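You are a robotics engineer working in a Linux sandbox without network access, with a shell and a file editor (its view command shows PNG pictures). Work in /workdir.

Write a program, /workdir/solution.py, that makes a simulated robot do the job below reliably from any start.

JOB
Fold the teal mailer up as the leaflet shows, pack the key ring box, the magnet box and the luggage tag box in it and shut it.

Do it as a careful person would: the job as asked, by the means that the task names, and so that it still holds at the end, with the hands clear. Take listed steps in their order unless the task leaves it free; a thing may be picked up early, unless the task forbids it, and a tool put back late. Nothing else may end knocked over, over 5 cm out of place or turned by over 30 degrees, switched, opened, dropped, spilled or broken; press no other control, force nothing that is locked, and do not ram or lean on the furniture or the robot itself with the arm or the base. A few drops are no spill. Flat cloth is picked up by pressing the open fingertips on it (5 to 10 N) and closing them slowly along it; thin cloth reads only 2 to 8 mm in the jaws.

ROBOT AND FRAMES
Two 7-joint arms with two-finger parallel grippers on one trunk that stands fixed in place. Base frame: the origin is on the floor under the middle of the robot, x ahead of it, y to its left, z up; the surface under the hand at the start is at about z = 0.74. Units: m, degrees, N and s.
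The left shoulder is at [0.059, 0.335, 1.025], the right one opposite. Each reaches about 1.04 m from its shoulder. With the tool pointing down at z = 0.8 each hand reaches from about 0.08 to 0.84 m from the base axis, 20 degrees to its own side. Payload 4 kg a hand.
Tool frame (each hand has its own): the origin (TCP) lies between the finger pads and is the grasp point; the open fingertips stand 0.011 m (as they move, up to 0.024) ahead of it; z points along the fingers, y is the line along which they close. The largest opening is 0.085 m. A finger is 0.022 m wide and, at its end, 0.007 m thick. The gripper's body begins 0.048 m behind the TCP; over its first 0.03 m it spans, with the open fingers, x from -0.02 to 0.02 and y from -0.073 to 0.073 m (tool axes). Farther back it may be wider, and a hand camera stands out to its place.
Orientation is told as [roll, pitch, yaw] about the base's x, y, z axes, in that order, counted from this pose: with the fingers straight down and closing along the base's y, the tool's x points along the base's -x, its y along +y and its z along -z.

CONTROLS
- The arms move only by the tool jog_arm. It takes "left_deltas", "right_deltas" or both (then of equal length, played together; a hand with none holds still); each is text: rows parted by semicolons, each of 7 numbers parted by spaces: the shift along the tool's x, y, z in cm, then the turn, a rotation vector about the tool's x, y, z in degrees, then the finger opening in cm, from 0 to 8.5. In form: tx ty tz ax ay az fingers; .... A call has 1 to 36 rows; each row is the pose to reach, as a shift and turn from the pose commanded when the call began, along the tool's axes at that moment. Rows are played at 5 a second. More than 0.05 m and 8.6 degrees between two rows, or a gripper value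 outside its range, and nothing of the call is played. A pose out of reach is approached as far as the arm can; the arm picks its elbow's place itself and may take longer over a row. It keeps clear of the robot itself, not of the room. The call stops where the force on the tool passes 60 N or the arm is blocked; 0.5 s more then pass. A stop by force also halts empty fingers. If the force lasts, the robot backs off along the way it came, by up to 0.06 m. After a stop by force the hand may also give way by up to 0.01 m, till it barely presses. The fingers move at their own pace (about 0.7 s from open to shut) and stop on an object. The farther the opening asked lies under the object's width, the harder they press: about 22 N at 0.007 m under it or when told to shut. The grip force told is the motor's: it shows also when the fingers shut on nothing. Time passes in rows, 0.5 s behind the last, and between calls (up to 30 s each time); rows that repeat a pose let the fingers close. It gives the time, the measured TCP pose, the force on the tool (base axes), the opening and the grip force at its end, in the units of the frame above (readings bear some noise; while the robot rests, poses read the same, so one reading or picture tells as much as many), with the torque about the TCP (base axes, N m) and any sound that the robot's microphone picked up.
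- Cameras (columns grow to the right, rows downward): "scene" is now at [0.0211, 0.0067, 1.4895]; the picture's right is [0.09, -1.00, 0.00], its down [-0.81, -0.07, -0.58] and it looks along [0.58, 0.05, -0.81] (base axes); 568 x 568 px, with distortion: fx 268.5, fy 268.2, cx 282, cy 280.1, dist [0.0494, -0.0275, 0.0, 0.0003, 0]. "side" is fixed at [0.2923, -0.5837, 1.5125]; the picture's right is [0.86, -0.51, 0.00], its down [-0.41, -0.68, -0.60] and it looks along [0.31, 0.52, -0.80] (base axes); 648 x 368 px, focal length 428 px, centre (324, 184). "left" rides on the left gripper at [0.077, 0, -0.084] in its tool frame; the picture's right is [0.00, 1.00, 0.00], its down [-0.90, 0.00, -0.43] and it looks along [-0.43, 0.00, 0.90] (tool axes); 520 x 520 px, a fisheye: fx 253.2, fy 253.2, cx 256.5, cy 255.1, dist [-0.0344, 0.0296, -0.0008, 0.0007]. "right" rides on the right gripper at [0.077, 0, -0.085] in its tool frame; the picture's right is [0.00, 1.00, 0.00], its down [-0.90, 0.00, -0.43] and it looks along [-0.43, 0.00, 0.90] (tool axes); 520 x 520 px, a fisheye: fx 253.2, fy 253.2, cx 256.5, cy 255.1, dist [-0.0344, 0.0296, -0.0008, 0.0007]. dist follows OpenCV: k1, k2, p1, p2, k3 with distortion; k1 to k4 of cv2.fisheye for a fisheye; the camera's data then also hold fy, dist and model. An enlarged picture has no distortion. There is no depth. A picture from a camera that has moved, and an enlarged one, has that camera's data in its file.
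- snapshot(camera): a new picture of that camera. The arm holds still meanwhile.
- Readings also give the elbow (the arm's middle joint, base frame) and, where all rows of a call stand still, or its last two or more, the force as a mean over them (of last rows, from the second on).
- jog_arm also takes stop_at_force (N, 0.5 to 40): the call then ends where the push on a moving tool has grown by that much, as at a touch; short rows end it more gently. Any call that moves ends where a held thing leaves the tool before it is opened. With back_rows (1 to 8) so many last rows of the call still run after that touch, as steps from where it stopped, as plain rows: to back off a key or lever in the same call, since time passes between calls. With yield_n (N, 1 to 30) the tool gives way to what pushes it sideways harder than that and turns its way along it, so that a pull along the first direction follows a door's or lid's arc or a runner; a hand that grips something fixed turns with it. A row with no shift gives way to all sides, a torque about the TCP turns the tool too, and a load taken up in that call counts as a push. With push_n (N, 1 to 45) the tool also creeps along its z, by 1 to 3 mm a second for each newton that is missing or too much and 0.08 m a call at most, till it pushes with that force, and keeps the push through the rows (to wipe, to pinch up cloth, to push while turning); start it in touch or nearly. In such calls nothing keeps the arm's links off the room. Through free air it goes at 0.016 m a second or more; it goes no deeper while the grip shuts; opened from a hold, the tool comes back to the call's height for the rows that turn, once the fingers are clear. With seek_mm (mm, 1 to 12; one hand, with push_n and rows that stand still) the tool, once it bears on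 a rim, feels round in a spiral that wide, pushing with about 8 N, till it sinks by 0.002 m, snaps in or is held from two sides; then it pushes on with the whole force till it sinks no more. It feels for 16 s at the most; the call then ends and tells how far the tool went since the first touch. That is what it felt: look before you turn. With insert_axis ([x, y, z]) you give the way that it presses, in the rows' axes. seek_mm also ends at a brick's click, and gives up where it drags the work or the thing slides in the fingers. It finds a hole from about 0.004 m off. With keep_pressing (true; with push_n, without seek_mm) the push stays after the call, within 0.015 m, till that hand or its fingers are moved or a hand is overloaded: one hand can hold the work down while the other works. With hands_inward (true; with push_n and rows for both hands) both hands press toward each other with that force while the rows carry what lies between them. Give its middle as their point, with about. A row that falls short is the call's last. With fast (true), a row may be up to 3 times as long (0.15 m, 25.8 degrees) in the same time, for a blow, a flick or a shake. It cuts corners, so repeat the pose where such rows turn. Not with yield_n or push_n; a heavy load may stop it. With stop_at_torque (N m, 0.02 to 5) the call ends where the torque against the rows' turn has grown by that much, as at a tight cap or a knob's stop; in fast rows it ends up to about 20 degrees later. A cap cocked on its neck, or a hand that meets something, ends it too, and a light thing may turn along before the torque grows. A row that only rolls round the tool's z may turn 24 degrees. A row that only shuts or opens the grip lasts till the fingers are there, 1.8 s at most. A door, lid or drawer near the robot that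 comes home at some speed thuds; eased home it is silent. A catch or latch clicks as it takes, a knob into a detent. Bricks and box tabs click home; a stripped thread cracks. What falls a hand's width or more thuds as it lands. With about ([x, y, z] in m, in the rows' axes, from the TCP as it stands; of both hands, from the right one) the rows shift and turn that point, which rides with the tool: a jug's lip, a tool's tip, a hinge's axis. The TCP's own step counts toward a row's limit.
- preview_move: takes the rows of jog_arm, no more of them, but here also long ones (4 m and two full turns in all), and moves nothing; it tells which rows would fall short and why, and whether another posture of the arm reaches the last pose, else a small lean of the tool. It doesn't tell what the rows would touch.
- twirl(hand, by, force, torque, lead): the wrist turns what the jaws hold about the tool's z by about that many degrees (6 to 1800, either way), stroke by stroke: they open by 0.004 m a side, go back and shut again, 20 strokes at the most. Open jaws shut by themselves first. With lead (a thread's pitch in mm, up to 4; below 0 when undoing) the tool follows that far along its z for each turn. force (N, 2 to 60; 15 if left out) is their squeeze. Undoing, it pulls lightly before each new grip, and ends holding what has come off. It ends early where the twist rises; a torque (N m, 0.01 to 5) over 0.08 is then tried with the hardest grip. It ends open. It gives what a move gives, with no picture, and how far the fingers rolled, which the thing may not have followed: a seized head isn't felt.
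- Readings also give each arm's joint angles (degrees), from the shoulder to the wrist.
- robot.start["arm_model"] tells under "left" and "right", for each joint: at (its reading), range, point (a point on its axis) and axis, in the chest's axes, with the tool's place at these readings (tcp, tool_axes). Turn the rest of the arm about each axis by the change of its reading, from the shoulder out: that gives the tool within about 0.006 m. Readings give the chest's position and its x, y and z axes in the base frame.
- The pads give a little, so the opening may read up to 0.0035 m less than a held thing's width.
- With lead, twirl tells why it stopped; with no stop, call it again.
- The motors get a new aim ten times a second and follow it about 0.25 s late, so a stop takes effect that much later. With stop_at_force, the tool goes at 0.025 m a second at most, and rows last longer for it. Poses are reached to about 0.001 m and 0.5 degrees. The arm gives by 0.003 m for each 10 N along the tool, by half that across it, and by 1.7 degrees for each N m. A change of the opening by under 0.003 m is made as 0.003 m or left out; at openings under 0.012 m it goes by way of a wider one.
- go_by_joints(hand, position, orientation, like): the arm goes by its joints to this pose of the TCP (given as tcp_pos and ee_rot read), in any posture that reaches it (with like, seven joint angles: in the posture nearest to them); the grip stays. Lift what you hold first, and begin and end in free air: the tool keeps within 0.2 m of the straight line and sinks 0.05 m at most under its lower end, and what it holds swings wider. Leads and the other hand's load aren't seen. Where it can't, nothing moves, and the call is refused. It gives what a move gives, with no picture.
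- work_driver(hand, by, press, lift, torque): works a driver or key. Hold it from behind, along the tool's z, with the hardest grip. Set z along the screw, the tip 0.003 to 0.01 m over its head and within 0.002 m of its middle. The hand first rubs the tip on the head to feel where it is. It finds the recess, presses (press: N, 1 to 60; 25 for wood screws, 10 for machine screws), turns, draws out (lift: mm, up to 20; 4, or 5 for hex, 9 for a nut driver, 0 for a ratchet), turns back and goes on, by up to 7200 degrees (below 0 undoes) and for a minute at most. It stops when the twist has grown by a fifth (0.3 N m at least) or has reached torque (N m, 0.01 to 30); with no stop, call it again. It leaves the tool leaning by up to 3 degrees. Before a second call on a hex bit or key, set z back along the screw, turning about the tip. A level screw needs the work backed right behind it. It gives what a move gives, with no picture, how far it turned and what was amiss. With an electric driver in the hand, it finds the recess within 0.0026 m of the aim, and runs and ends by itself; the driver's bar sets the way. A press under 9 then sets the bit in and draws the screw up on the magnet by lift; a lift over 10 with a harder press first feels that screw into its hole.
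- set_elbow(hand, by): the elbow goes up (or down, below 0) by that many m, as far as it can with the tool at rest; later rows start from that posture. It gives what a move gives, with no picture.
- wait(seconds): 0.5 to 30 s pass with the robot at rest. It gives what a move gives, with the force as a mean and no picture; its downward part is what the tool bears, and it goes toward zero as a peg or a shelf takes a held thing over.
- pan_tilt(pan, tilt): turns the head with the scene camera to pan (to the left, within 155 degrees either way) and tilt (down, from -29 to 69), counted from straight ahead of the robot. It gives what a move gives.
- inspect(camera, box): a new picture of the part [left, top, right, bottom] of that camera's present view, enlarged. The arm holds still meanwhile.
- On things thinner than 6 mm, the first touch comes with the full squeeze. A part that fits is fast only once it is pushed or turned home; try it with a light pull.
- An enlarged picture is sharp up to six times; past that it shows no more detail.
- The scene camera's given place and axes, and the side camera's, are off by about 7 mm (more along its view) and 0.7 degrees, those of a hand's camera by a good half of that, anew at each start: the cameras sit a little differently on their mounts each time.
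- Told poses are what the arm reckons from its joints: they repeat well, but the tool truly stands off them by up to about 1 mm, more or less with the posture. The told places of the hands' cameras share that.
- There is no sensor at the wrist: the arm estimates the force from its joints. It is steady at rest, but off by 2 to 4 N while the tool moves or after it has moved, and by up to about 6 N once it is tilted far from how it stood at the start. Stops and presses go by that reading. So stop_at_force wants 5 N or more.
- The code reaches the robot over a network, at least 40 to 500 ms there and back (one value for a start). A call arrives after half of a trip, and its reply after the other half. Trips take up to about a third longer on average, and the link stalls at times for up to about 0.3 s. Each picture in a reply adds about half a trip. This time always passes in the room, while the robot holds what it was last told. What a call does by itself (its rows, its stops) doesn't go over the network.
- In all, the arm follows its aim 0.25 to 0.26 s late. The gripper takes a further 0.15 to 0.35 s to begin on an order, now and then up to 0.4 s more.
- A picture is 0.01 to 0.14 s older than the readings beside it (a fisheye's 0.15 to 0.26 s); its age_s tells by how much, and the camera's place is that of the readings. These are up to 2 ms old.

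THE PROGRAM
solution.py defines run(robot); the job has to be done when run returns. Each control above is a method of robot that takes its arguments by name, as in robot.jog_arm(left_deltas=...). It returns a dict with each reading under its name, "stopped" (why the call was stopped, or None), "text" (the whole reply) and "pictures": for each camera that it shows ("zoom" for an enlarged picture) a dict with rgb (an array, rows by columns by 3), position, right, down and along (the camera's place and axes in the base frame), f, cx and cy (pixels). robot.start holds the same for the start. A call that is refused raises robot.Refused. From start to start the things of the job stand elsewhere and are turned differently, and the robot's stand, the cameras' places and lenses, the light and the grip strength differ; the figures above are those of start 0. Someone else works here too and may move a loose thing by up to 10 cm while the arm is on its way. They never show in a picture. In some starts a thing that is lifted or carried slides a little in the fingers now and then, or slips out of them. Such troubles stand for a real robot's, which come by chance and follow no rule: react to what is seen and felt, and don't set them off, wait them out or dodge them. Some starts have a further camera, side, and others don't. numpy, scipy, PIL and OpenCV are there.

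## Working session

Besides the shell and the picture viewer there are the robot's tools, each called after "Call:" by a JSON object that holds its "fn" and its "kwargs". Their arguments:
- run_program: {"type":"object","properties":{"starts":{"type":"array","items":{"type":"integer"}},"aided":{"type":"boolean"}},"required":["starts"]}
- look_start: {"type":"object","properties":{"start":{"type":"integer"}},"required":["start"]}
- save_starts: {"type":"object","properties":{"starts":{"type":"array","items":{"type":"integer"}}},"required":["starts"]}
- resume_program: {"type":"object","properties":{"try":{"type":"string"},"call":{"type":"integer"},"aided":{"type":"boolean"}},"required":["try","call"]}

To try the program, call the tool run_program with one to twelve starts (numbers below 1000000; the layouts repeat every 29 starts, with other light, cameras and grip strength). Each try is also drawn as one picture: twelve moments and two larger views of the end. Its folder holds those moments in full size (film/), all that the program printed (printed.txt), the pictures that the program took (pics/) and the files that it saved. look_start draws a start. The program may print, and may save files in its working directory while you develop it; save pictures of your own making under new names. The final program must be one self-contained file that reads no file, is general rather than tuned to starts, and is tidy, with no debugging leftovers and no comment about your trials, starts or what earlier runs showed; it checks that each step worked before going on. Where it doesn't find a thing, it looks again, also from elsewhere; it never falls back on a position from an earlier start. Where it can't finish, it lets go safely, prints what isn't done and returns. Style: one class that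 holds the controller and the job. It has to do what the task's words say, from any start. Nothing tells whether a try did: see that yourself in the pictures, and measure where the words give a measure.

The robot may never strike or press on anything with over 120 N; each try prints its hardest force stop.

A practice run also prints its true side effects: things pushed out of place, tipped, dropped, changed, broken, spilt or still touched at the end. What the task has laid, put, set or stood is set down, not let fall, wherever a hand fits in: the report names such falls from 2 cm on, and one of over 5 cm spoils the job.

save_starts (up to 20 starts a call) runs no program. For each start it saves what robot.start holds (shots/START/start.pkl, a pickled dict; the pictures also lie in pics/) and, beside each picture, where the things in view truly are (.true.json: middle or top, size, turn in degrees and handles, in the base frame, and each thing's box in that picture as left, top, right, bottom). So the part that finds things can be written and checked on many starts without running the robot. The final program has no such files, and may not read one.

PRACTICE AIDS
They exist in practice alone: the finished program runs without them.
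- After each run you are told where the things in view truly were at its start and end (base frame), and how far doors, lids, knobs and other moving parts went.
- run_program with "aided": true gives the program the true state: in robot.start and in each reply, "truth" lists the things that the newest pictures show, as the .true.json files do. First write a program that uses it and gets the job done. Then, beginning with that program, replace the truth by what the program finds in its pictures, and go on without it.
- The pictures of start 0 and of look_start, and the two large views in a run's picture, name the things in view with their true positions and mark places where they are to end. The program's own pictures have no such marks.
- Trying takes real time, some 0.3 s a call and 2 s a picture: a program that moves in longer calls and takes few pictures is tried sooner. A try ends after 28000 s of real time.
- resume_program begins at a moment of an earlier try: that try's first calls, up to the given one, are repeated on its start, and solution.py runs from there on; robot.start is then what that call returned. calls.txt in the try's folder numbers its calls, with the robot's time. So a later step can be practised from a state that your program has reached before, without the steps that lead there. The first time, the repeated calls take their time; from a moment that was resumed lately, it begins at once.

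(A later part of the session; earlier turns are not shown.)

```bash
cd /workdir; cat src/4_move.py src/5_prepare.py
```

```text
    # ------------------------------------------------------------------ moving the arms

    def measured(self, hand):
        axes = Rotation.from_euler('xyz', self.reading[hand + '_ee_rot'], degrees=True).as_matrix() @ FINGERS_DOWN
        return 1000 * np.array(self.reading[hand + '_tcp_pos']), axes, min(1000 * self.reading[hand + '_opening'], 85)

    def resync(self, hand):
        """Counts the next rows from where the hand is; the jaws keep their order."""
        self.aim[hand] = (*self.measured(hand)[:2], self.aim[hand][2])

    def call(self, control, **arguments):
        try:
            self.reading = getattr(self.robot, control)(**arguments)
        except self.robot.Refused as refusal:
            raise self.Trouble(f'{control} was refused: {refusal}')
        self.clicked |= 'click' in str(self.reading.get('heard'))
        return self.reading

    def deltas(self, hand, rows):
        """Poses as the text that jog_arm takes."""
        place, axes, _ = self.aim[hand]
        return ';'.join(' '.join(f'{value:.3f}' for value in (
            *((to - place) @ axes / 10), *rotation_vector(axes.T @ turned), np.clip(opening / 10, 0, 8.5)))
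            for to, turned, opening in rows)

    def tuck_elbow(self):
        """Raises the left elbow when it comes near the room's wall."""
        if 1000 * self.reading['left_elbow'][1] > self.left_edge - 160:
            with suppress(self.Trouble):
                self.call('set_elbow', hand='left', by=0.2)

    def play(self, hand, rows, **options):
        """Plays poses as rows of jog_arm and tells whether a touch that was asked for ended them."""
        by_wall = hand == 'left' and not options and not self.pressing[hand]
        count = 8 if by_wall else 36
        while rows:
            if by_wall:
                self.tuck_elbow()
            batch, rows = rows[:count], rows[count:]
            stopped = self.call('jog_arm', **{hand + '_deltas': self.deltas(hand, batch)}, **options)['stopped']
            self.aim[hand] = batch[-1]
            if stopped or 'push_n' in options:
                self.resync(hand)
                self.pressing[hand] = not stopped
            if stopped and 'held thing' in stopped:
                if self.carrying:
                    name, self.carrying = self.carrying.name, None
                    raise self.Trouble(f'the {name} slipped out of the jaws')
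                rest = batch[int(re.search(r'row (\d+)', stopped).group(1)) - 1:]
                rows = self.between(self.aim[hand], rest[0]) + rest[1:] + rows
            elif stopped and 'stop_at_force' in options:
                return True
            elif stopped:
                raise self.Trouble(stopped)
            else:
                place, axes, _ = self.measured(hand)
                give = 5 + 0.8 * np.linalg.norm(self.reading[hand + '_wrist_force']) + 20 * self.pressing[hand]
                if (np.linalg.norm(place - self.aim[hand][0]) > give
                        or np.linalg.norm(rotation_vector(axes.T @ self.aim[hand][1])) > 6):
                    self.resync(hand)
                    raise self.Trouble(f'the {hand} hand fell short')
        return False

    @staticmethod
    def between(start, end, step=40):
        """Rows on the straight way from one pose to another."""
        swing = rotation_vector(start[1].T @ end[1])
        count = int(max(np.linalg.norm(end[0] - start[0]) / step, np.linalg.norm(swing) / 8) + 0.999) or 1
        return [(start[0] + (end[0] - start[0]) * k / count, start[1] @ turn(*swing * k / count), end[2])
                for k in range(1, count + 1)]

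    def move(self, hand, *poses, step=40, **options):
        rows = []
        for start, end in zip((self.aim[hand],) + poses, poses):
            rows += self.between(start, end, step)
        return self.play(hand, rows, **options)

    def touch(self, hand, pose, force=8):
        """Creeps toward the pose until the hand meets something."""
        if not self.move(hand, pose, step=2, stop_at_force=force):
            raise self.Trouble(f'the {hand} hand met nothing where it should')

    def press(self, hand, force, poses=None, way=-UP, step=40):
        """Pushes along a way, on the spot or through poses, and keeps the push afterwards."""
        self.move(hand, *(poses or [self.aim[hand]] * 5), step=step, push_n=force, keep_pressing=True,
                  insert_axis=[float(v) for v in way @ self.aim[hand][1]])

    def jaws(self, hand, opening, rows=5):
        self.move(hand, *[(*self.aim[hand][:2], opening)] * rows)

    def rise(self, hand, height):
        place, axes, opening = self.aim[hand]
        self.move(hand, (place + height * UP, axes, opening))
        self.resync(hand)
        self.pressing[hand] = False

    def home_pose(self, hand):
        return np.array([350.0, -340.0 * SIDE[hand], 1080.0]), self.upright(90 * SIDE[hand]), self.aim[hand][2]

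    def flipped_pose(self, hand):
        """The pose beside the mailer through which a hand begins and ends its work with the wrist flipped."""
        return self.pose(hand, (220, 70, 100), 195, (27, -35))

    def swing(self, hand, pose, joints):
        """Takes the hand through free air to a pose, in the posture nearest to these joint angles."""
        angles = Rotation.from_matrix(pose[1] @ FINGERS_DOWN).as_euler('xyz', degrees=True)
        self.call('go_by_joints', hand=hand, position=[float(v) for v in pose[0] / 1000],
                  orientation=[float(v) for v in angles], like=joints)
        self.resync(hand)

    def go_home(self, hand):
        """Takes the hand up and aside, out of the head camera's view."""
        if np.linalg.norm(self.aim[hand][0] - self.home_pose(hand)[0]) < 5:
            return
        climb = TABLE + 260 - self.aim[hand][0][2]
        if climb > 0 or self.pressing[hand]:
            self.rise(hand, max(climb, 20))
        self.swing(hand, self.home_pose(hand), HOME_JOINTS)

    def let_go(self):
        """Backs both hands out of whatever they are doing; a box goes back to where it was taken."""
        if self.carrying:
            hand, box = self.carrying.hand, self.boxes[self.carrying.name]
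            place, axes, opening = self.aim[hand]
            if np.linalg.norm(place[:2] - box[:2]) > 60:
                self.move(hand, (np.r_[place[:2], TABLE + 100], axes, opening), self.carried(box, 80, 90 * SIDE[hand]))
            self.set_down(box, 90 * SIDE[hand])
        for hand in sorted(HANDS, key=self.pressing.get):
            if np.linalg.norm(self.aim[hand][0] - self.home_pose(hand)[0]) < 5:
                continue
            place, axes, opening = self.measured(hand)
            if self.reading[hand + '_finger_force'] > 5 and opening > 2:
                self.jaws(hand, opening + 12)
            with suppress(self.Trouble):
                if place[2] < TABLE + 260:
                    self.move(hand, (place - 70 * axes[:, 2], axes, self.aim[hand][2]))
            self.go_home(hand)

    # ------------------------------------------------------------------ poses

    @staticmethod
    def upright(camera):
        """The tool's axes with the fingers down and the hand's camera toward this bearing."""
        return turn(z=camera - 180) @ FINGERS_DOWN

    @staticmethod
    def tips(opening, offset=(0, 0, 0)):
        """A point of the tool, given by its offset from the middle between the fingertips."""
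        return np.add(offset, [0, 0, np.sqrt(57.5 ** 2 - (opening / 2 - 5.7) ** 2) - 33])

    def tips_at(self, xyz, axes, opening=0, offset=(0, 0, 0)):
        """The pose that has the fingertips at a point; point and axes are in the mailer's frame."""
        axes = self.axes @ axes
        return self.point(*xyz) - axes @ self.tips(opening, offset), axes, opening

    def tips_now(self, hand, offset=(0, 0, 0)):
        place, axes, opening = self.measured(hand)
        return self.local(place + axes @ self.tips(opening, offset))

    def pose(self, hand, xyz, camera, lean=(0, 0), opening=0, offset=(0, 0, 0)):
        """A pose as the right hand takes it, leaning toward X and Y; it is mirrored for the left hand."""
        sign = SIDE[hand]
        axes = turn(-lean[1], sign * lean[0]) @ self.upright(90 + sign * (camera - 90))
        return self.tips_at(np.multiply(xyz, (sign, 1, 1)), axes, opening, np.multiply(offset, (1, sign, 1)))

    @staticmethod
    def blend(keys, count):
        """Evenly spaced values along a list of key values."""
        keys = np.array(keys, float)
        return np.transpose([np.interp(np.linspace(0, len(keys) - 1, count), range(len(keys)), k) for k in keys.T])

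    def against(self, hand, spot, normal, table, angle, lowest=None):
        """The pose in which the shut fingers just touch a panel's face; the table gives camera and lean by angle."""
        camera, *lean = (np.interp(angle, np.array(table)[:, 0], column) for column in np.array(table).T[1:])
        corners = np.array([(x, y, 0) for x in (-11, 11) for y in (-6.3, 6.3)]
                           + [(x, y, -8) for x in (-8, 8) for y in (-13, 13)])
        corners = corners @ (turn(-lean[1], lean[0]) @ self.upright(camera)).T
        spot = spot + (1.5 - np.min(corners @ normal)) * normal
        if lowest is not None:
            spot[2] = lowest - corners[:, 2].min()
        return self.pose(hand, spot, camera, lean)

    # ------------------------------------------------------------------ looking and making room

    def look(self, scans=None):
        """Updates the mailer's place and its loose creases; scans gives the range of those that may be far off."""
        scans = dict(scans or {})
        self.loose += [crease for crease in scans if crease not in self.loose]
        if 'back wall' in self.loose:
            back = abs(self.folds['back wall'])
            scans = {'back wall': (back - 15 if back > 60 else -back - 9, back + 12), **scans}
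        scans = {crease: np.arange(low, high + 1, 3.0) for crease, (low, high) in scans.items()}
        before, expected = self.place.copy(), dict(self.folds)
        for wider in (0, 30, 180):
            if wider:
                self.place, self.folds = before.copy(), dict(expected)
                self.search(self.snapshot('scene'), before[2] + np.arange(-wider, wider + 1, 5))
            view = self.close_up(np.vstack(self.outlines()))
            for reaches in ((12, 6), (4, 2.5)):
                self.fit([view], reaches=reaches)
                for crease, angles in scans.items():
                    self.scan(view, crease, angles)
            self.fit([view], self.loose, reaches=(8, 4, 2.5))
            if self.agreement(view) > 0.6:
                self.place[2] = SQUARE + wrap(self.place[2] - SQUARE)
                return np.linalg.norm((self.place - before)[:2]) + 2 * abs(wrap(self.place[2] - before[2]))
        self.place, self.folds = before, expected
        raise self.Trouble('the mailer is not in sight')

    def survey(self):
        """Finds the blank, the table and the boxes, and learns how the cameras sit on their mounts."""
        for hand in HANDS:
            self.go_home(hand)
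        self.call('pan_tilt', pan=0, tilt=55)
        self.overview = self.snapshot('scene')
        self.search(self.overview, np.arange(0, 360, 6))
        self.fit([self.overview], reaches=(4, 2))
        self.survey_table()
        self.look()
        views = [self.close_up(np.vstack(self.outlines()))]
        middle = self.point(0, 35, 0)
        for hand in HANDS:
            for camera, height in ((10, 150), (90, 300), (170, 150)):
                place = [np.clip(middle[0], 400, self.far - 220), np.clip(middle[1], -60, 60), TABLE + height]
                self.move(hand, (np.array(place), self.upright(SIDE[hand] * camera), 85))
                self.call('wait', seconds=0.5)
                views.append(self.snapshot(hand))
            self.go_home(hand)
        if self.look() > 2:
            raise self.Trouble('the blank was moved meanwhile')
        self.fit(views, cameras=list(self.mounts), reaches=(16, 16, 8, 4, 2, 2))
        if min(self.agreement(view) for view in views) < 0.5:
            raise self.Trouble('the cameras do not agree')
        self.overview = self.snapshot('scene')
        self.survey_table()

    def find_box(self, name):
        """Looks for a box on the table with the head camera, then from above with the hands' cameras."""
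        xs, ys = np.arange(self.edge - 50, self.far + 200, 3), np.arange(-800.0, 800, 3)
        found = self.spot_box(self.snapshot('scene'), name, xs, ys)
        for hand, y in (('left', 380), ('right', -380), ('left', 100), ('right', -100)):
            if found is None:
                self.move(hand, (np.array([self.edge + 200, y, TABLE + 330]), self.upright(90 * SIDE[hand]), 85))
                self.call('wait', seconds=0.5)
                found = self.spot_box(self.snapshot(hand), name, xs, ys)
                self.go_home(hand)
        if found is None:
            raise self.Trouble(f'the {name} is not in sight')
        self.boxes[name] = found

    def grip_pose(self, box, height, camera, lean, opening):
        """The pose with the fingertips at a height on both sides of a box, leaning toward the hand's camera."""
        axes = turn(z=camera) @ turn(y=lean) @ self.upright(0)
        return np.array([*box[:2], TABLE + height]) - axes @ self.tips(opening), axes, opening

    def grip_for(self, box, leans):
        """A hand, a camera bearing and a lean with which a box can be reached, or None."""
        hand = 'left' if box[1] > STATION_Y else 'right'
        inward, shoulder = 90 * SIDE[hand], np.array([59, -335 * SIDE[hand], 1025])
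        bearings = sorted((inward + wrap(box[2] + end - inward) for end in (90, 270)), key=lambda b: abs(b - inward))
        for lean in leans:
            for camera in bearings:
                place, axes, _ = self.grip_pose(box, 4, camera, lean, 50)
                if abs(camera - inward) < 115 and 265 < np.linalg.norm(place - 310 * axes[:, 2] - shoulder) < 680:
                    return hand, camera, lean
        return None

    def pick(self, name, leans):
        """Takes a box by its long sides, after a last look from close by."""
        width = BOXES[name][0]
        self.find_box(name)
        for _ in range(4):
            box = self.boxes[name]
            grip = self.grip_for(box, leans)
            if grip is None:
                raise self.Trouble(f'the {name} is out of reach')
            hand, camera, lean = grip
            self.move(hand, self.grip_pose(box, 200, 90 * SIDE[hand], 0, 85), self.grip_pose(box, 70, camera, lean, 85))
            self.call('wait', seconds=0.5)
            around = np.arange(-170.0, 170, 2)
            seen = self.spot_box(self.snapshot(hand), name, box[0] + around, box[1] + around)
            if seen is None:
                raise self.Trouble(f'the {name} is gone')
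            self.boxes[name] = seen
            if np.linalg.norm((seen - box)[:2]) < 12 and abs(wrap(seen[2] - box[2])) < 8:
                break
        else:
            raise self.Trouble(f'the {name} keeps moving')
        grip = Grip(name, hand, camera + wrap(seen[2] - box[2]), lean, 3 + 11 * abs(sin(lean)))
        self.move(hand, self.grip_pose(seen, 30, grip.camera, lean, width + 22))
        if self.move(hand, self.grip_pose(seen, grip.height, grip.camera, lean, width + 22), step=5, stop_at_force=12):
            raise self.Trouble(f'a finger came down on the {name}')
        self.move(hand, *[self.grip_pose(seen, grip.height, grip.camera, lean, width + 6)] * 3)
        self.carrying = grip
        self.move(hand, *[self.carried(seen, 0, grip.camera)] * 5)
        self.check_grip()
        return grip

    def carried(self, xy, height, camera):
        """The pose that has the underside of the box in the jaws at this height over the table."""
        grip, width = self.carrying, BOXES[self.carrying.name][0]
        return *self.grip_pose(xy, grip.height + height, camera, grip.lean, width)[:2], width - 6

    def check_grip(self):
        name, hand = self.carrying[:2]
        if abs(self.measured(hand)[2] - BOXES[name][0] + 1) > 3.5:
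            self.carrying = None
            raise self.Trouble(f'the {name} is not in the jaws')

    def set_down(self, xy, camera):
        """Sets the box in the jaws down on the table."""
        name, hand = self.carrying[:2]
        self.move(hand, self.carried(xy, 15, camera), step=25)
        self.check_grip()
        self.move(hand, self.carried(xy, 0, camera), step=4, stop_at_force=8)
        self.jaws(hand, BOXES[name][0] + 20)
        self.carrying = None
        self.go_home(hand)

    def in_the_way(self, xy):
        """Whether a box here would lie in the blank's path or under the hands' work."""
        rim = self.rim(self.point(0, 0, 500))[0][:, :2]
        swept = np.vstack(np.linspace(rim, rim + self.turning_place() - self.point(0, 35, 0)[:2], 8))
        return abs(xy[1] - STATION_Y) < 355 or np.min(np.linalg.norm(swept - xy, axis=1)) < 65

    def parking_place(self, name):
        """The nearest bare place for a box that is out of the way and easy to reach."""
        box, others = self.boxes[name], [box for other, box in self.boxes.items() if other != name]
        side = np.sign(box[1] - STATION_Y)
        spots = [np.array([x, STATION_Y + side * y, 0]) for x in np.arange(self.edge + 70, self.far - 70, 15)
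                 for y in range(365, 520, 15)]
        for spot in sorted(spots, key=lambda spot: np.linalg.norm((spot - box)[:2])):
            if (spot[1] < self.left_edge - 110 and self.grip_for(spot, PACKING_LEANS) and not self.in_the_way(spot[:2])
                    and all(np.linalg.norm((spot - other)[:2]) > 115 for other in others)):
                return spot
        raise self.Trouble(f'there is no room for the {name}')

    def park(self, name):
        """Sets a box aside if it is in the way or cannot be packed from where it lies."""
        self.find_box(name)
        if not self.in_the_way(self.boxes[name][:2]) and self.grip_for(self.boxes[name], PACKING_LEANS):
            return
        self.parking_place(name)
        grip = self.pick(name, (0, -10, 10, -20, 20, -30, 30))
        spot, inward = self.parking_place(name), 90 * SIDE[grip.hand]
        self.move(grip.hand, self.carried(self.boxes[name], 25, grip.camera), self.carried(spot, 25, inward), step=25)
        self.set_down(spot, inward)
        self.boxes[name] = spot

    def turning_place(self):
        return np.array([min(self.far - 255, 550), STATION_Y])

    def hold(self, hand, pose_at, force, top=3, hover=110):
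        """Presses down on the right spot of the mailer; pose_at gives the hand's pose for a height of the fingertips."""
        for _ in range(6):
            if self.pressing[hand]:
                self.look()
                if np.linalg.norm((self.measured(hand)[0] - pose_at(top)[0])[:2]) < 6:
                    return
                self.rise(hand, 12)
            else:
                self.move(hand, pose_at(hover))
                if self.look() > 8:
                    continue
            self.move(hand, pose_at(top + 9))
            self.touch(hand, pose_at(top - 8))
            self.press(hand, force)
        raise self.Trouble(f'the {hand} hand does not get hold of the mailer')

    def shift_blank(self, goal):
        """Drags the blank under one pressing hand until its middle lies at the goal."""
        hand = 'left' if self.point(0, 35, 0)[1] > STATION_Y else 'right'
        self.hold(hand, lambda z: self.tips_at((0, 35, z), self.upright(90 * SIDE[hand] - self.place[2]), 60), 15)
        for _ in range(4):
            shift = np.r_[goal - self.point(0, 35, 0)[:2], 0]
            if np.linalg.norm(shift) < 4 or np.linalg.norm(self.tips_now(hand)[:2] - [0, 35]) > 45:
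                break
            place, axes, opening = self.aim[hand]
            self.press(hand, 15, [(place + shift, axes, opening)], step=8)
            self.place = self.place + 0.85 * shift
            self.look()
        self.go_home(hand)

    def turn_blank(self, swing):
        """Turns the blank about its middle between the pressing fingertips of both hands."""
        for hand in HANDS:
            def pose_at(z):
                bearing = -swing / 2 - self.place[2]
                return self.tips_at(turn(z=bearing) @ [0, -115 * SIDE[hand], z] + [0, 35, 0], self.upright(bearing))
            self.hold(hand, pose_at, 15)
        middle = (self.aim['left'][0] + self.aim['right'][0]) / 2
        turns = [turn(z=angle) for angle in np.linspace(0, swing, int(abs(swing) / 3) + 3)[1:]]
        rows = {hand: [(middle + by @ (place - middle), by @ axes, 0) for by in turns]
                for hand, (place, axes, _) in self.aim.items()}
        self.call('jog_arm', push_n=15, **{hand + '_deltas': self.deltas(hand, rows[hand]) for hand in HANDS})
        self.place = np.array([*(middle - turn(z=0.8 * swing) @ (middle - self.point(0, 0, 0)))[:2], self.place[2] + 0.8 * swing])
        for hand in HANDS:
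            self.aim[hand] = (*self.measured(hand)[:2], 0)
            self.pressing[hand] = True
        for hand in HANDS:
            self.rise(hand, 60)
        for hand in HANDS:
            place, axes, _ = self.aim[hand]
            self.move(hand, (place + [0, -150 * SIDE[hand], 150], axes, 0))
            self.go_home(hand)

    def slide_blank(self):
        """Turns the blank to face the robot and slides it to where the hands reach all round it."""
        x = self.edge + 140 if self.edge + 140 <= 440 else min(self.edge + 95, 440)
        for _ in range(12):
            self.look()
            swing = SQUARE - self.place[2]
            goal = self.turning_place() if abs(swing) > 3 else np.array([x + 35, STATION_Y])
            if np.linalg.norm(self.point(0, 35, 0)[:2] - goal) > (20 if abs(swing) > 3 else 6):
                self.shift_blank(goal)
            elif abs(swing) > 3:
                self.turn_blank(np.clip(1.2 * swing, -92, 92))
            else:
                return
        raise self.Trouble('the blank does not follow the hands')
```

```bash
cd /workdir; cat src/6_fold.py
```

```text
    # ------------------------------------------------------------------ folding

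    @staticmethod
    def on_arc(length, angle, lean, up):
        """Where a finger meets a rising panel: at its edge, that far up the finger, or with the tip on its face."""
        if angle + lean > 90:
            length, up = length - up, 0
        return dict(y=-length * cos(angle) - 1.5 * sin(angle), z=1.5 + length * sin(angle) - 1.5 * cos(angle),
                    lean=lean, up=up)

    def pusher(self, origin, heading, opening=0, face=1, sign=1):
        """Poses for pushing with the fingers' narrow side, in a crease's frame whose y runs across the crease."""
        frame = turn(z=heading)

        def pose(y, z, lean=0, up=0, roll=0, yaw=0, finger=0):
            beside = sign * finger * (opening / 2 + 3)
            axes = frame @ turn(z=sign * yaw) @ turn(x=lean) @ turn(y=sign * roll) @ self.upright(90 * face)
            return self.tips_at(np.array([*origin, 0]) + frame @ [beside, y, z], axes, opening,
                                (11 * face, beside * face, -up))
        return pose

    def raise_flat(self, hand, origin, heading, length, angle, lean_at, push, climb):
        """Lifts a flat panel's edge by friction, pressing on it with each finger in turn, and swings it up."""
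        sign, frame, opening = SIDE[hand], turn(z=heading), 40
        pose, roll = self.pusher(origin, heading, opening, sign=sign), np.degrees(np.arcsin(climb / (opening + 12)))
        inward = self.axes @ frame[:, 1]

        def felt(finger, up=0):
            return (self.tips_now(hand, (11, sign * finger * (opening / 2 + 3), -up)) - [*origin, 0]) @ frame

        self.move(hand, pose(-length - 10, 80, yaw=-4, finger=-1), pose(-length - 7, 6, yaw=-4, finger=-1))
        self.move(hand, pose(-length - 7, -4, yaw=-4, finger=-1), step=2, stop_at_force=5)
        low = max(felt(0)[2], -1.5)
        self.move(hand, pose(-length - 1, low, yaw=-4, finger=-1), step=2)
        self.press(hand, push, [self.aim[hand]] * 6, inward)
        y = felt(-1)[1]
        self.press(hand, push, [pose(y, low + climb * t, roll=roll * t, yaw=-4, finger=-1)
                                for t in np.linspace(0, 1, 7)[1:]], inward)
        y = felt(-1)[1]
        self.press(hand, push, [pose(y, low + climb, roll=roll, yaw=yaw, finger=-1) for yaw in (-2, 0, 2, 4)], inward)
        first = np.degrees((climb - 2) / length)
        gap = felt(1, climb - 2)[1] + length * cos(first) + 1.5 * sin(first)
        if abs(gap) > 6:
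            raise self.Trouble('the finger lost the edge')
        pose = self.pusher(origin + gap * frame[:2, 1], heading, opening, sign=sign)
        rows = [pose(**self.on_arc(length, first + 20 * t, lean_at(first + 20 * t) * t, climb - 2 + (14 - climb) * t),
                     roll=roll * (1 - t), yaw=4 * (1 - t), finger=1) for t in np.linspace(0, 1, 11)[1:]]
        rows += [pose(**self.on_arc(length, a, lean_at(a), 12))
                 for a in np.linspace(first + 20, angle, int((angle - first - 20) / 4) + 2)[1:]]
        self.move(hand, *rows)
        return rows

    def check_fold(self, crease, least):
        if abs(self.folds[crease]) < least:
            raise self.Trouble(f'the {crease} stands at only {self.folds[crease]:.0f} degrees')

    def crease_back(self):
        """Breaks the back crease by lifting the floor against the held back wall."""
        self.look({'back wall': (-60, 60)})
        if abs(self.folds['back wall']) < 12:
            self.hold('left', lambda z: self.pose('left', (20, 83, z), 90, (30, 0)), 30, hover=70)
            self.move('right', self.pose('right', (200, -60, 140), 90, opening=40))
            rows = self.raise_flat('right', (0, 51.5), 0, 166.2, 68, lambda a: np.clip((a - 10) / 3, 0, 15), 6, 12)
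            self.move('right', *rows[:-15:-1], self.pose('right', (0, -150, 60), 90, opening=40))
            self.go_home('right')
            self.rise('left', 50)
            self.move('left', self.pose('left', (20, 20, 100), 90, (30, 0)))
            self.folds['back wall'] = -25
            self.look({'back wall': (-60, 60)})
            self.check_fold('back wall', 12)

    def crease_front(self):
        self.look({'front wall': (0, 75)})
        if self.folds['front wall'] < 24:
            self.hold('left', lambda z: self.pose('left', (15, 0, z), 90, (30, 0)), 35, hover=70)
            self.move('right', self.pose('right', (200, -60, 140), 90, opening=40))
            self.raise_flat('right', (0, -51.5), 0, 63.2, 80, lambda a: 8, 8, 9)
            self.move('right', self.pose('right', (0, -135, 50), 90, opening=40))
            self.go_home('right')
            self.folds['front wall'] = 40
            self.look({'front wall': (0, 75)})
            self.check_fold('front wall', 24)
        self.go_home('left')

    def overfold(self, crease, sweep, first, most, least, wanted, ears=()):
        """Folds a crease well past square until it springs back no farther than to the least angle."""
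        angle = first
        for seconds in (6, 12, 25):
            sweep(angle, seconds)
            self.folds.update({crease: wanted, **dict.fromkeys(ears, -21.0)})
            self.look({crease: (30, 125), **dict.fromkeys(ears, (-45, 10))})
            if self.folds[crease] >= least:
                return
            angle = min(angle + (wanted - self.folds[crease]) / 0.8, most)
        self.check_fold(crease, least - 10)

    def hold_side_panel(self):
        if not self.pressing['left']:
            self.move('left', self.pose('left', (200, 0, 200), 100, opening=64))
        self.hold('left', lambda z: self.pose('left', (172, 0, z), 0, (24, 0), 64), 38)

    def sweep_back_wall(self, angle, seconds):
        pose, start = self.pusher((-30, 51.5), 180), max(self.folds['back wall'] - 12, 8)

        def behind(length, a, up=0, lean=None):
            return pose(**self.on_arc(length, a, np.clip(0.36 * a - 13, -8, 25) if lean is None else lean, up), roll=-30)

        entry = behind(226, start, 15)
        raised = [behind(218.8, a, 15) for a in np.linspace(start, 122, int((122 - start) / 4) + 2)]
        lowered = [behind(190, 122), behind(55, 122)]
        over = [behind(55, a, lean=25 - 0.4 * (a - 122)) for a in np.linspace(122, angle, 10)]
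        self.move('right', self.pose('right', (200, 130, 270), 240), (entry[0] + 70 * UP, *entry[1:]), entry, *raised)
        self.move('right', *lowered, step=15)
        self.move('right', *over, step=4)
        self.call('wait', seconds=seconds + 4)
        leave = behind(226, 66, 15)
        self.move('right', *over[::-2], *lowered[::-1], *[behind(218.8, a, 15) for a in range(120, 66, -6)], leave,
                  (leave[0] + 50 * UP, *leave[1:]), step=20)
        self.go_home('right')

    def sweep_front_wall(self, angle, seconds):
        pose, start = self.pusher((-35, -51.5), 0, face=-1), min(self.folds['front wall'], 60) - 16
        entry = pose(**self.on_arc(70, start, 6, 10))
        rows = [pose(**self.on_arc(63.2, a, 6, 10)) for a in np.linspace(start, angle, int((angle - start) / 4))]
        outside = self.pose('right', (-35, -130, 90), 270)
        self.move('right', self.pose('right', (150, -100, 200), 240), outside, entry)
        self.move('right', *rows, step=5)
        self.call('wait', seconds=seconds + 4)
        self.move('right', *rows[:8:-2], outside, step=20)
        self.go_home('right')

    def stand_wall(self, crease, sweep):
        self.hold_side_panel()
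        self.look({crease: (9, 110)})
        if self.folds[crease] < 80:
            self.overfold(crease, sweep, 158, 164, 80, 88, [f'{hand} {crease.split()[0]} ear' for hand in HANDS])

    def move_tray(self, leeway=30):
        """Slides the mailer by its front wall to where the hands have room all round it, unless it is near there."""
        station = np.array([min(self.far - 190, 490), STATION_Y, SQUARE])

        def astride(z, opening):
            return self.pose('right', (25, -51.5, z), 180, opening=opening)

        for _ in range(4):
            for hand in HANDS:
                self.go_home(hand)
            self.look()
            if np.linalg.norm((self.place - station) * [1, 1, 3]) < leeway:
                return
            self.move('right', self.pose('right', (150, -70, 200), 180, opening=45), astride(110, 45))
            if self.look() > 8:
                continue
            self.move('right', astride(40, 45), *[astride(40, 0)] * 6)
            self.place = station.copy()
            self.move('right', astride(40, 0), step=8)
            self.move('right', *[astride(40, 30)] * 4, astride(120, 30), self.pose('right', (150, -70, 200), 180, opening=30))
        raise self.Trouble('the mailer does not follow the hand')

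    def hold_floor(self, hand):
        if not self.pressing[hand]:
            self.move_tray()
            self.move(hand, self.pose(hand, (150, -40, 170), 230, (13, 0)))
        self.hold(hand, lambda z: self.pose(hand, (26, -8, z), 270, (10, -6)), 30)

    def leave_floor(self, hand):
        self.rise(hand, 110)
        self.move(hand, self.pose(hand, (190, -40, 170), 230, (13, 0)))
        self.go_home(hand)

    def fold_ear(self, hand, end):
        crease, sign = f'{hand} {end} ear', 1 if end == 'back' else -1

        def pose(angle):
            inside, outside = max(angle, 0), min(angle, 0)
            spot = np.array([95 + 31 * cos(inside) - 37 * (1 - cos(outside)),
                             sign * (51.5 - 31 * sin(inside) - 46.5 * sin(outside)), 0])
            return self.against(hand, spot, np.array([sin(inside), sign * cos(inside), 0]), EAR_POSTURES[end], angle, 7)

        def sweep(angle, seconds):
            rows = [pose(a) for a in np.linspace(-60, angle, 37)]
            place, axes, _ = rows[0]
            self.swing(hand, self.flipped_pose(hand), FLIPPED_JOINTS)
            self.move(hand, *[(place + self.axes @ [SIDE[hand] * x, 10 * sign, z], axes, 0)
                              for x, z in ((70, 110), (40, 30))], rows[0])
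            self.move(hand, *rows, step=8)
            self.call('wait', seconds=seconds)
            self.move(hand, *rows[:19:-1], self.pose(hand, (170, 0, 40), 200, (40, 0)), step=12)
            self.move(hand, self.flipped_pose(hand))
            self.swing(hand, self.home_pose(hand), HOME_JOINTS)

        self.hold_floor(OTHER[hand])
        self.look({crease: (-45, 110)})
        if self.folds[crease] < 84:
            self.overfold(crease, sweep, 156, 166, 84, 92)

    def crease_side(self, hand):
        crease = f'{hand} outer wall'
        self.hold_floor(OTHER[hand])
        self.look({crease: (0, 75)})
        if self.folds[crease] < 27:
            self.raise_flat(hand, (98.2 * SIDE[hand], 0), 90 * SIDE[hand], 129.8, 88, lambda a: 20, 6, 12)
            self.move(hand, self.pose(hand, (240, 0, 130), 180, (10, 0), 40))
            self.go_home(hand)
            self.folds[crease] = 45
            self.look({crease: (0, 75)})
            self.check_fold(crease, 27)

    def square_walls(self):
        """Pushes the front and back walls upright again, which lowers their ears under the side walls' tops."""
        def before(y, z):
            return self.pose('right', (70, y, z), 270, (25, -6), offset=(-11, 0, 0))

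        def behind(y, z):
            return self.pose('right', (45 + 0.4 * (z - 205), y, z), 180, (20, 0))

        self.hold_floor('left')
        for _ in range(2):
            for crease, pose, start, end, z in (('front wall', before, -85, -49.5, 52),
                                                ('back wall', behind, 88 + 219 * cos(self.folds['back wall']), 58, 205)):
                if self.folds[crease] < 82:
                    self.move('right', self.pose('right', (200, start, z + 90), 225, (15, 0)), pose(start, z + 50),
                              pose(start, z))
                    self.move('right', pose(end, z), step=5)
                    self.call('wait', seconds=3)
                    self.move('right', pose(start, z), pose(start, z + 50), step=15)
                    self.go_home('right')
                    self.folds[crease] = 86
                    self.look({crease: (66, 96)})

    def roll_side(self, hand):
        """Stands a side wall up, rolls its inner half over the ears and presses its tab home with the palm."""
        def pose(x, z, lean, opening=60, face=6.3, up=0, bow=0):
            return self.pose(hand, (x, -17 + 36 * bow, z), 270, (lean, -4 - 31 * bow), opening, (11, opening / 2 + face, -up))

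        def standing(angle):
            length, up = (119.8, 0) if angle > 70 else (129.8, 10)
            return pose(98.2 + length * cos(angle) + 1.5 * sin(angle), 1.5 + length * sin(angle), 20, face=9, up=up)

        def tipping(angle):
            return pose(98.2 + 54 * cos(angle) + 2 * sin(angle), 64.6 + 54 * sin(angle) - 2 * cos(angle),
                        20 - (angle - 90) / 18, bow=(angle - 90) / 90)

        def hanging(angle):
            x = 91.4 - 50 * cos(angle) - 1.5 * sin(angle)
            return pose(x, 64.6 - 50 * sin(angle) + 1.5 * cos(angle), max(0, 15 - angle / 2), 100.5 - x, 0, bow=1)

        def pinch():
            """Shuts the jaws on the double wall; lifting it and easing off lets the tab slide over the floor."""
            place, axes, _ = hanging(90)
            for _ in range(6):
                self.move(hand, *[(place, axes, 0)] * 3, *[(place + 6 * UP, axes, 0)] * 4)
                gap = self.measured(hand)[2]
                if gap < 10.5:
                    return
                self.move(hand, *[(place, axes, gap + 3)] * 4)

        self.hold_floor(OTHER[hand])
        self.look({f'{hand} outer wall': (20, 90)})
        self.swing(hand, self.flipped_pose(hand), FLIPPED_JOINTS)
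        self.move(hand, pose(250, 130, 20), pose(235, 50, 20, up=10), *[standing(a) for a in range(22, 91, 4)])
        self.move(hand, *[tipping(a) for a in range(90, 181, 6)], step=10)
        self.leave_floor(OTHER[hand])
        self.clicked = False
        self.move(hand, *[hanging(a) for a in range(0, 91, 6)], step=10)
        pinch()
        for force, opening in ((32, 0), (40, 10), (44, 0)):
            if not self.clicked:
                self.jaws(hand, opening)
                self.press(hand, force, [self.aim[hand]] * 8)
        self.jaws(hand, 30)
        self.rise(hand, 90)
        self.move(hand, self.pose(hand, (190, -40, 170), 230, opening=30))
        self.go_home(hand)
        if not self.clicked:
            raise self.Trouble(f'the {hand} tab did not click')
        locked = ['front wall', 'back wall'] * (hand == 'left') + [
            f'{hand} {part}' for part in ('outer wall', 'wall top', 'inner wall', 'front ear', 'back ear')]
        self.folds.update(dict.fromkeys(['front wall', 'back wall'] + locked, 90.0))
        self.loose = [crease for crease in self.loose if crease not in locked]
```

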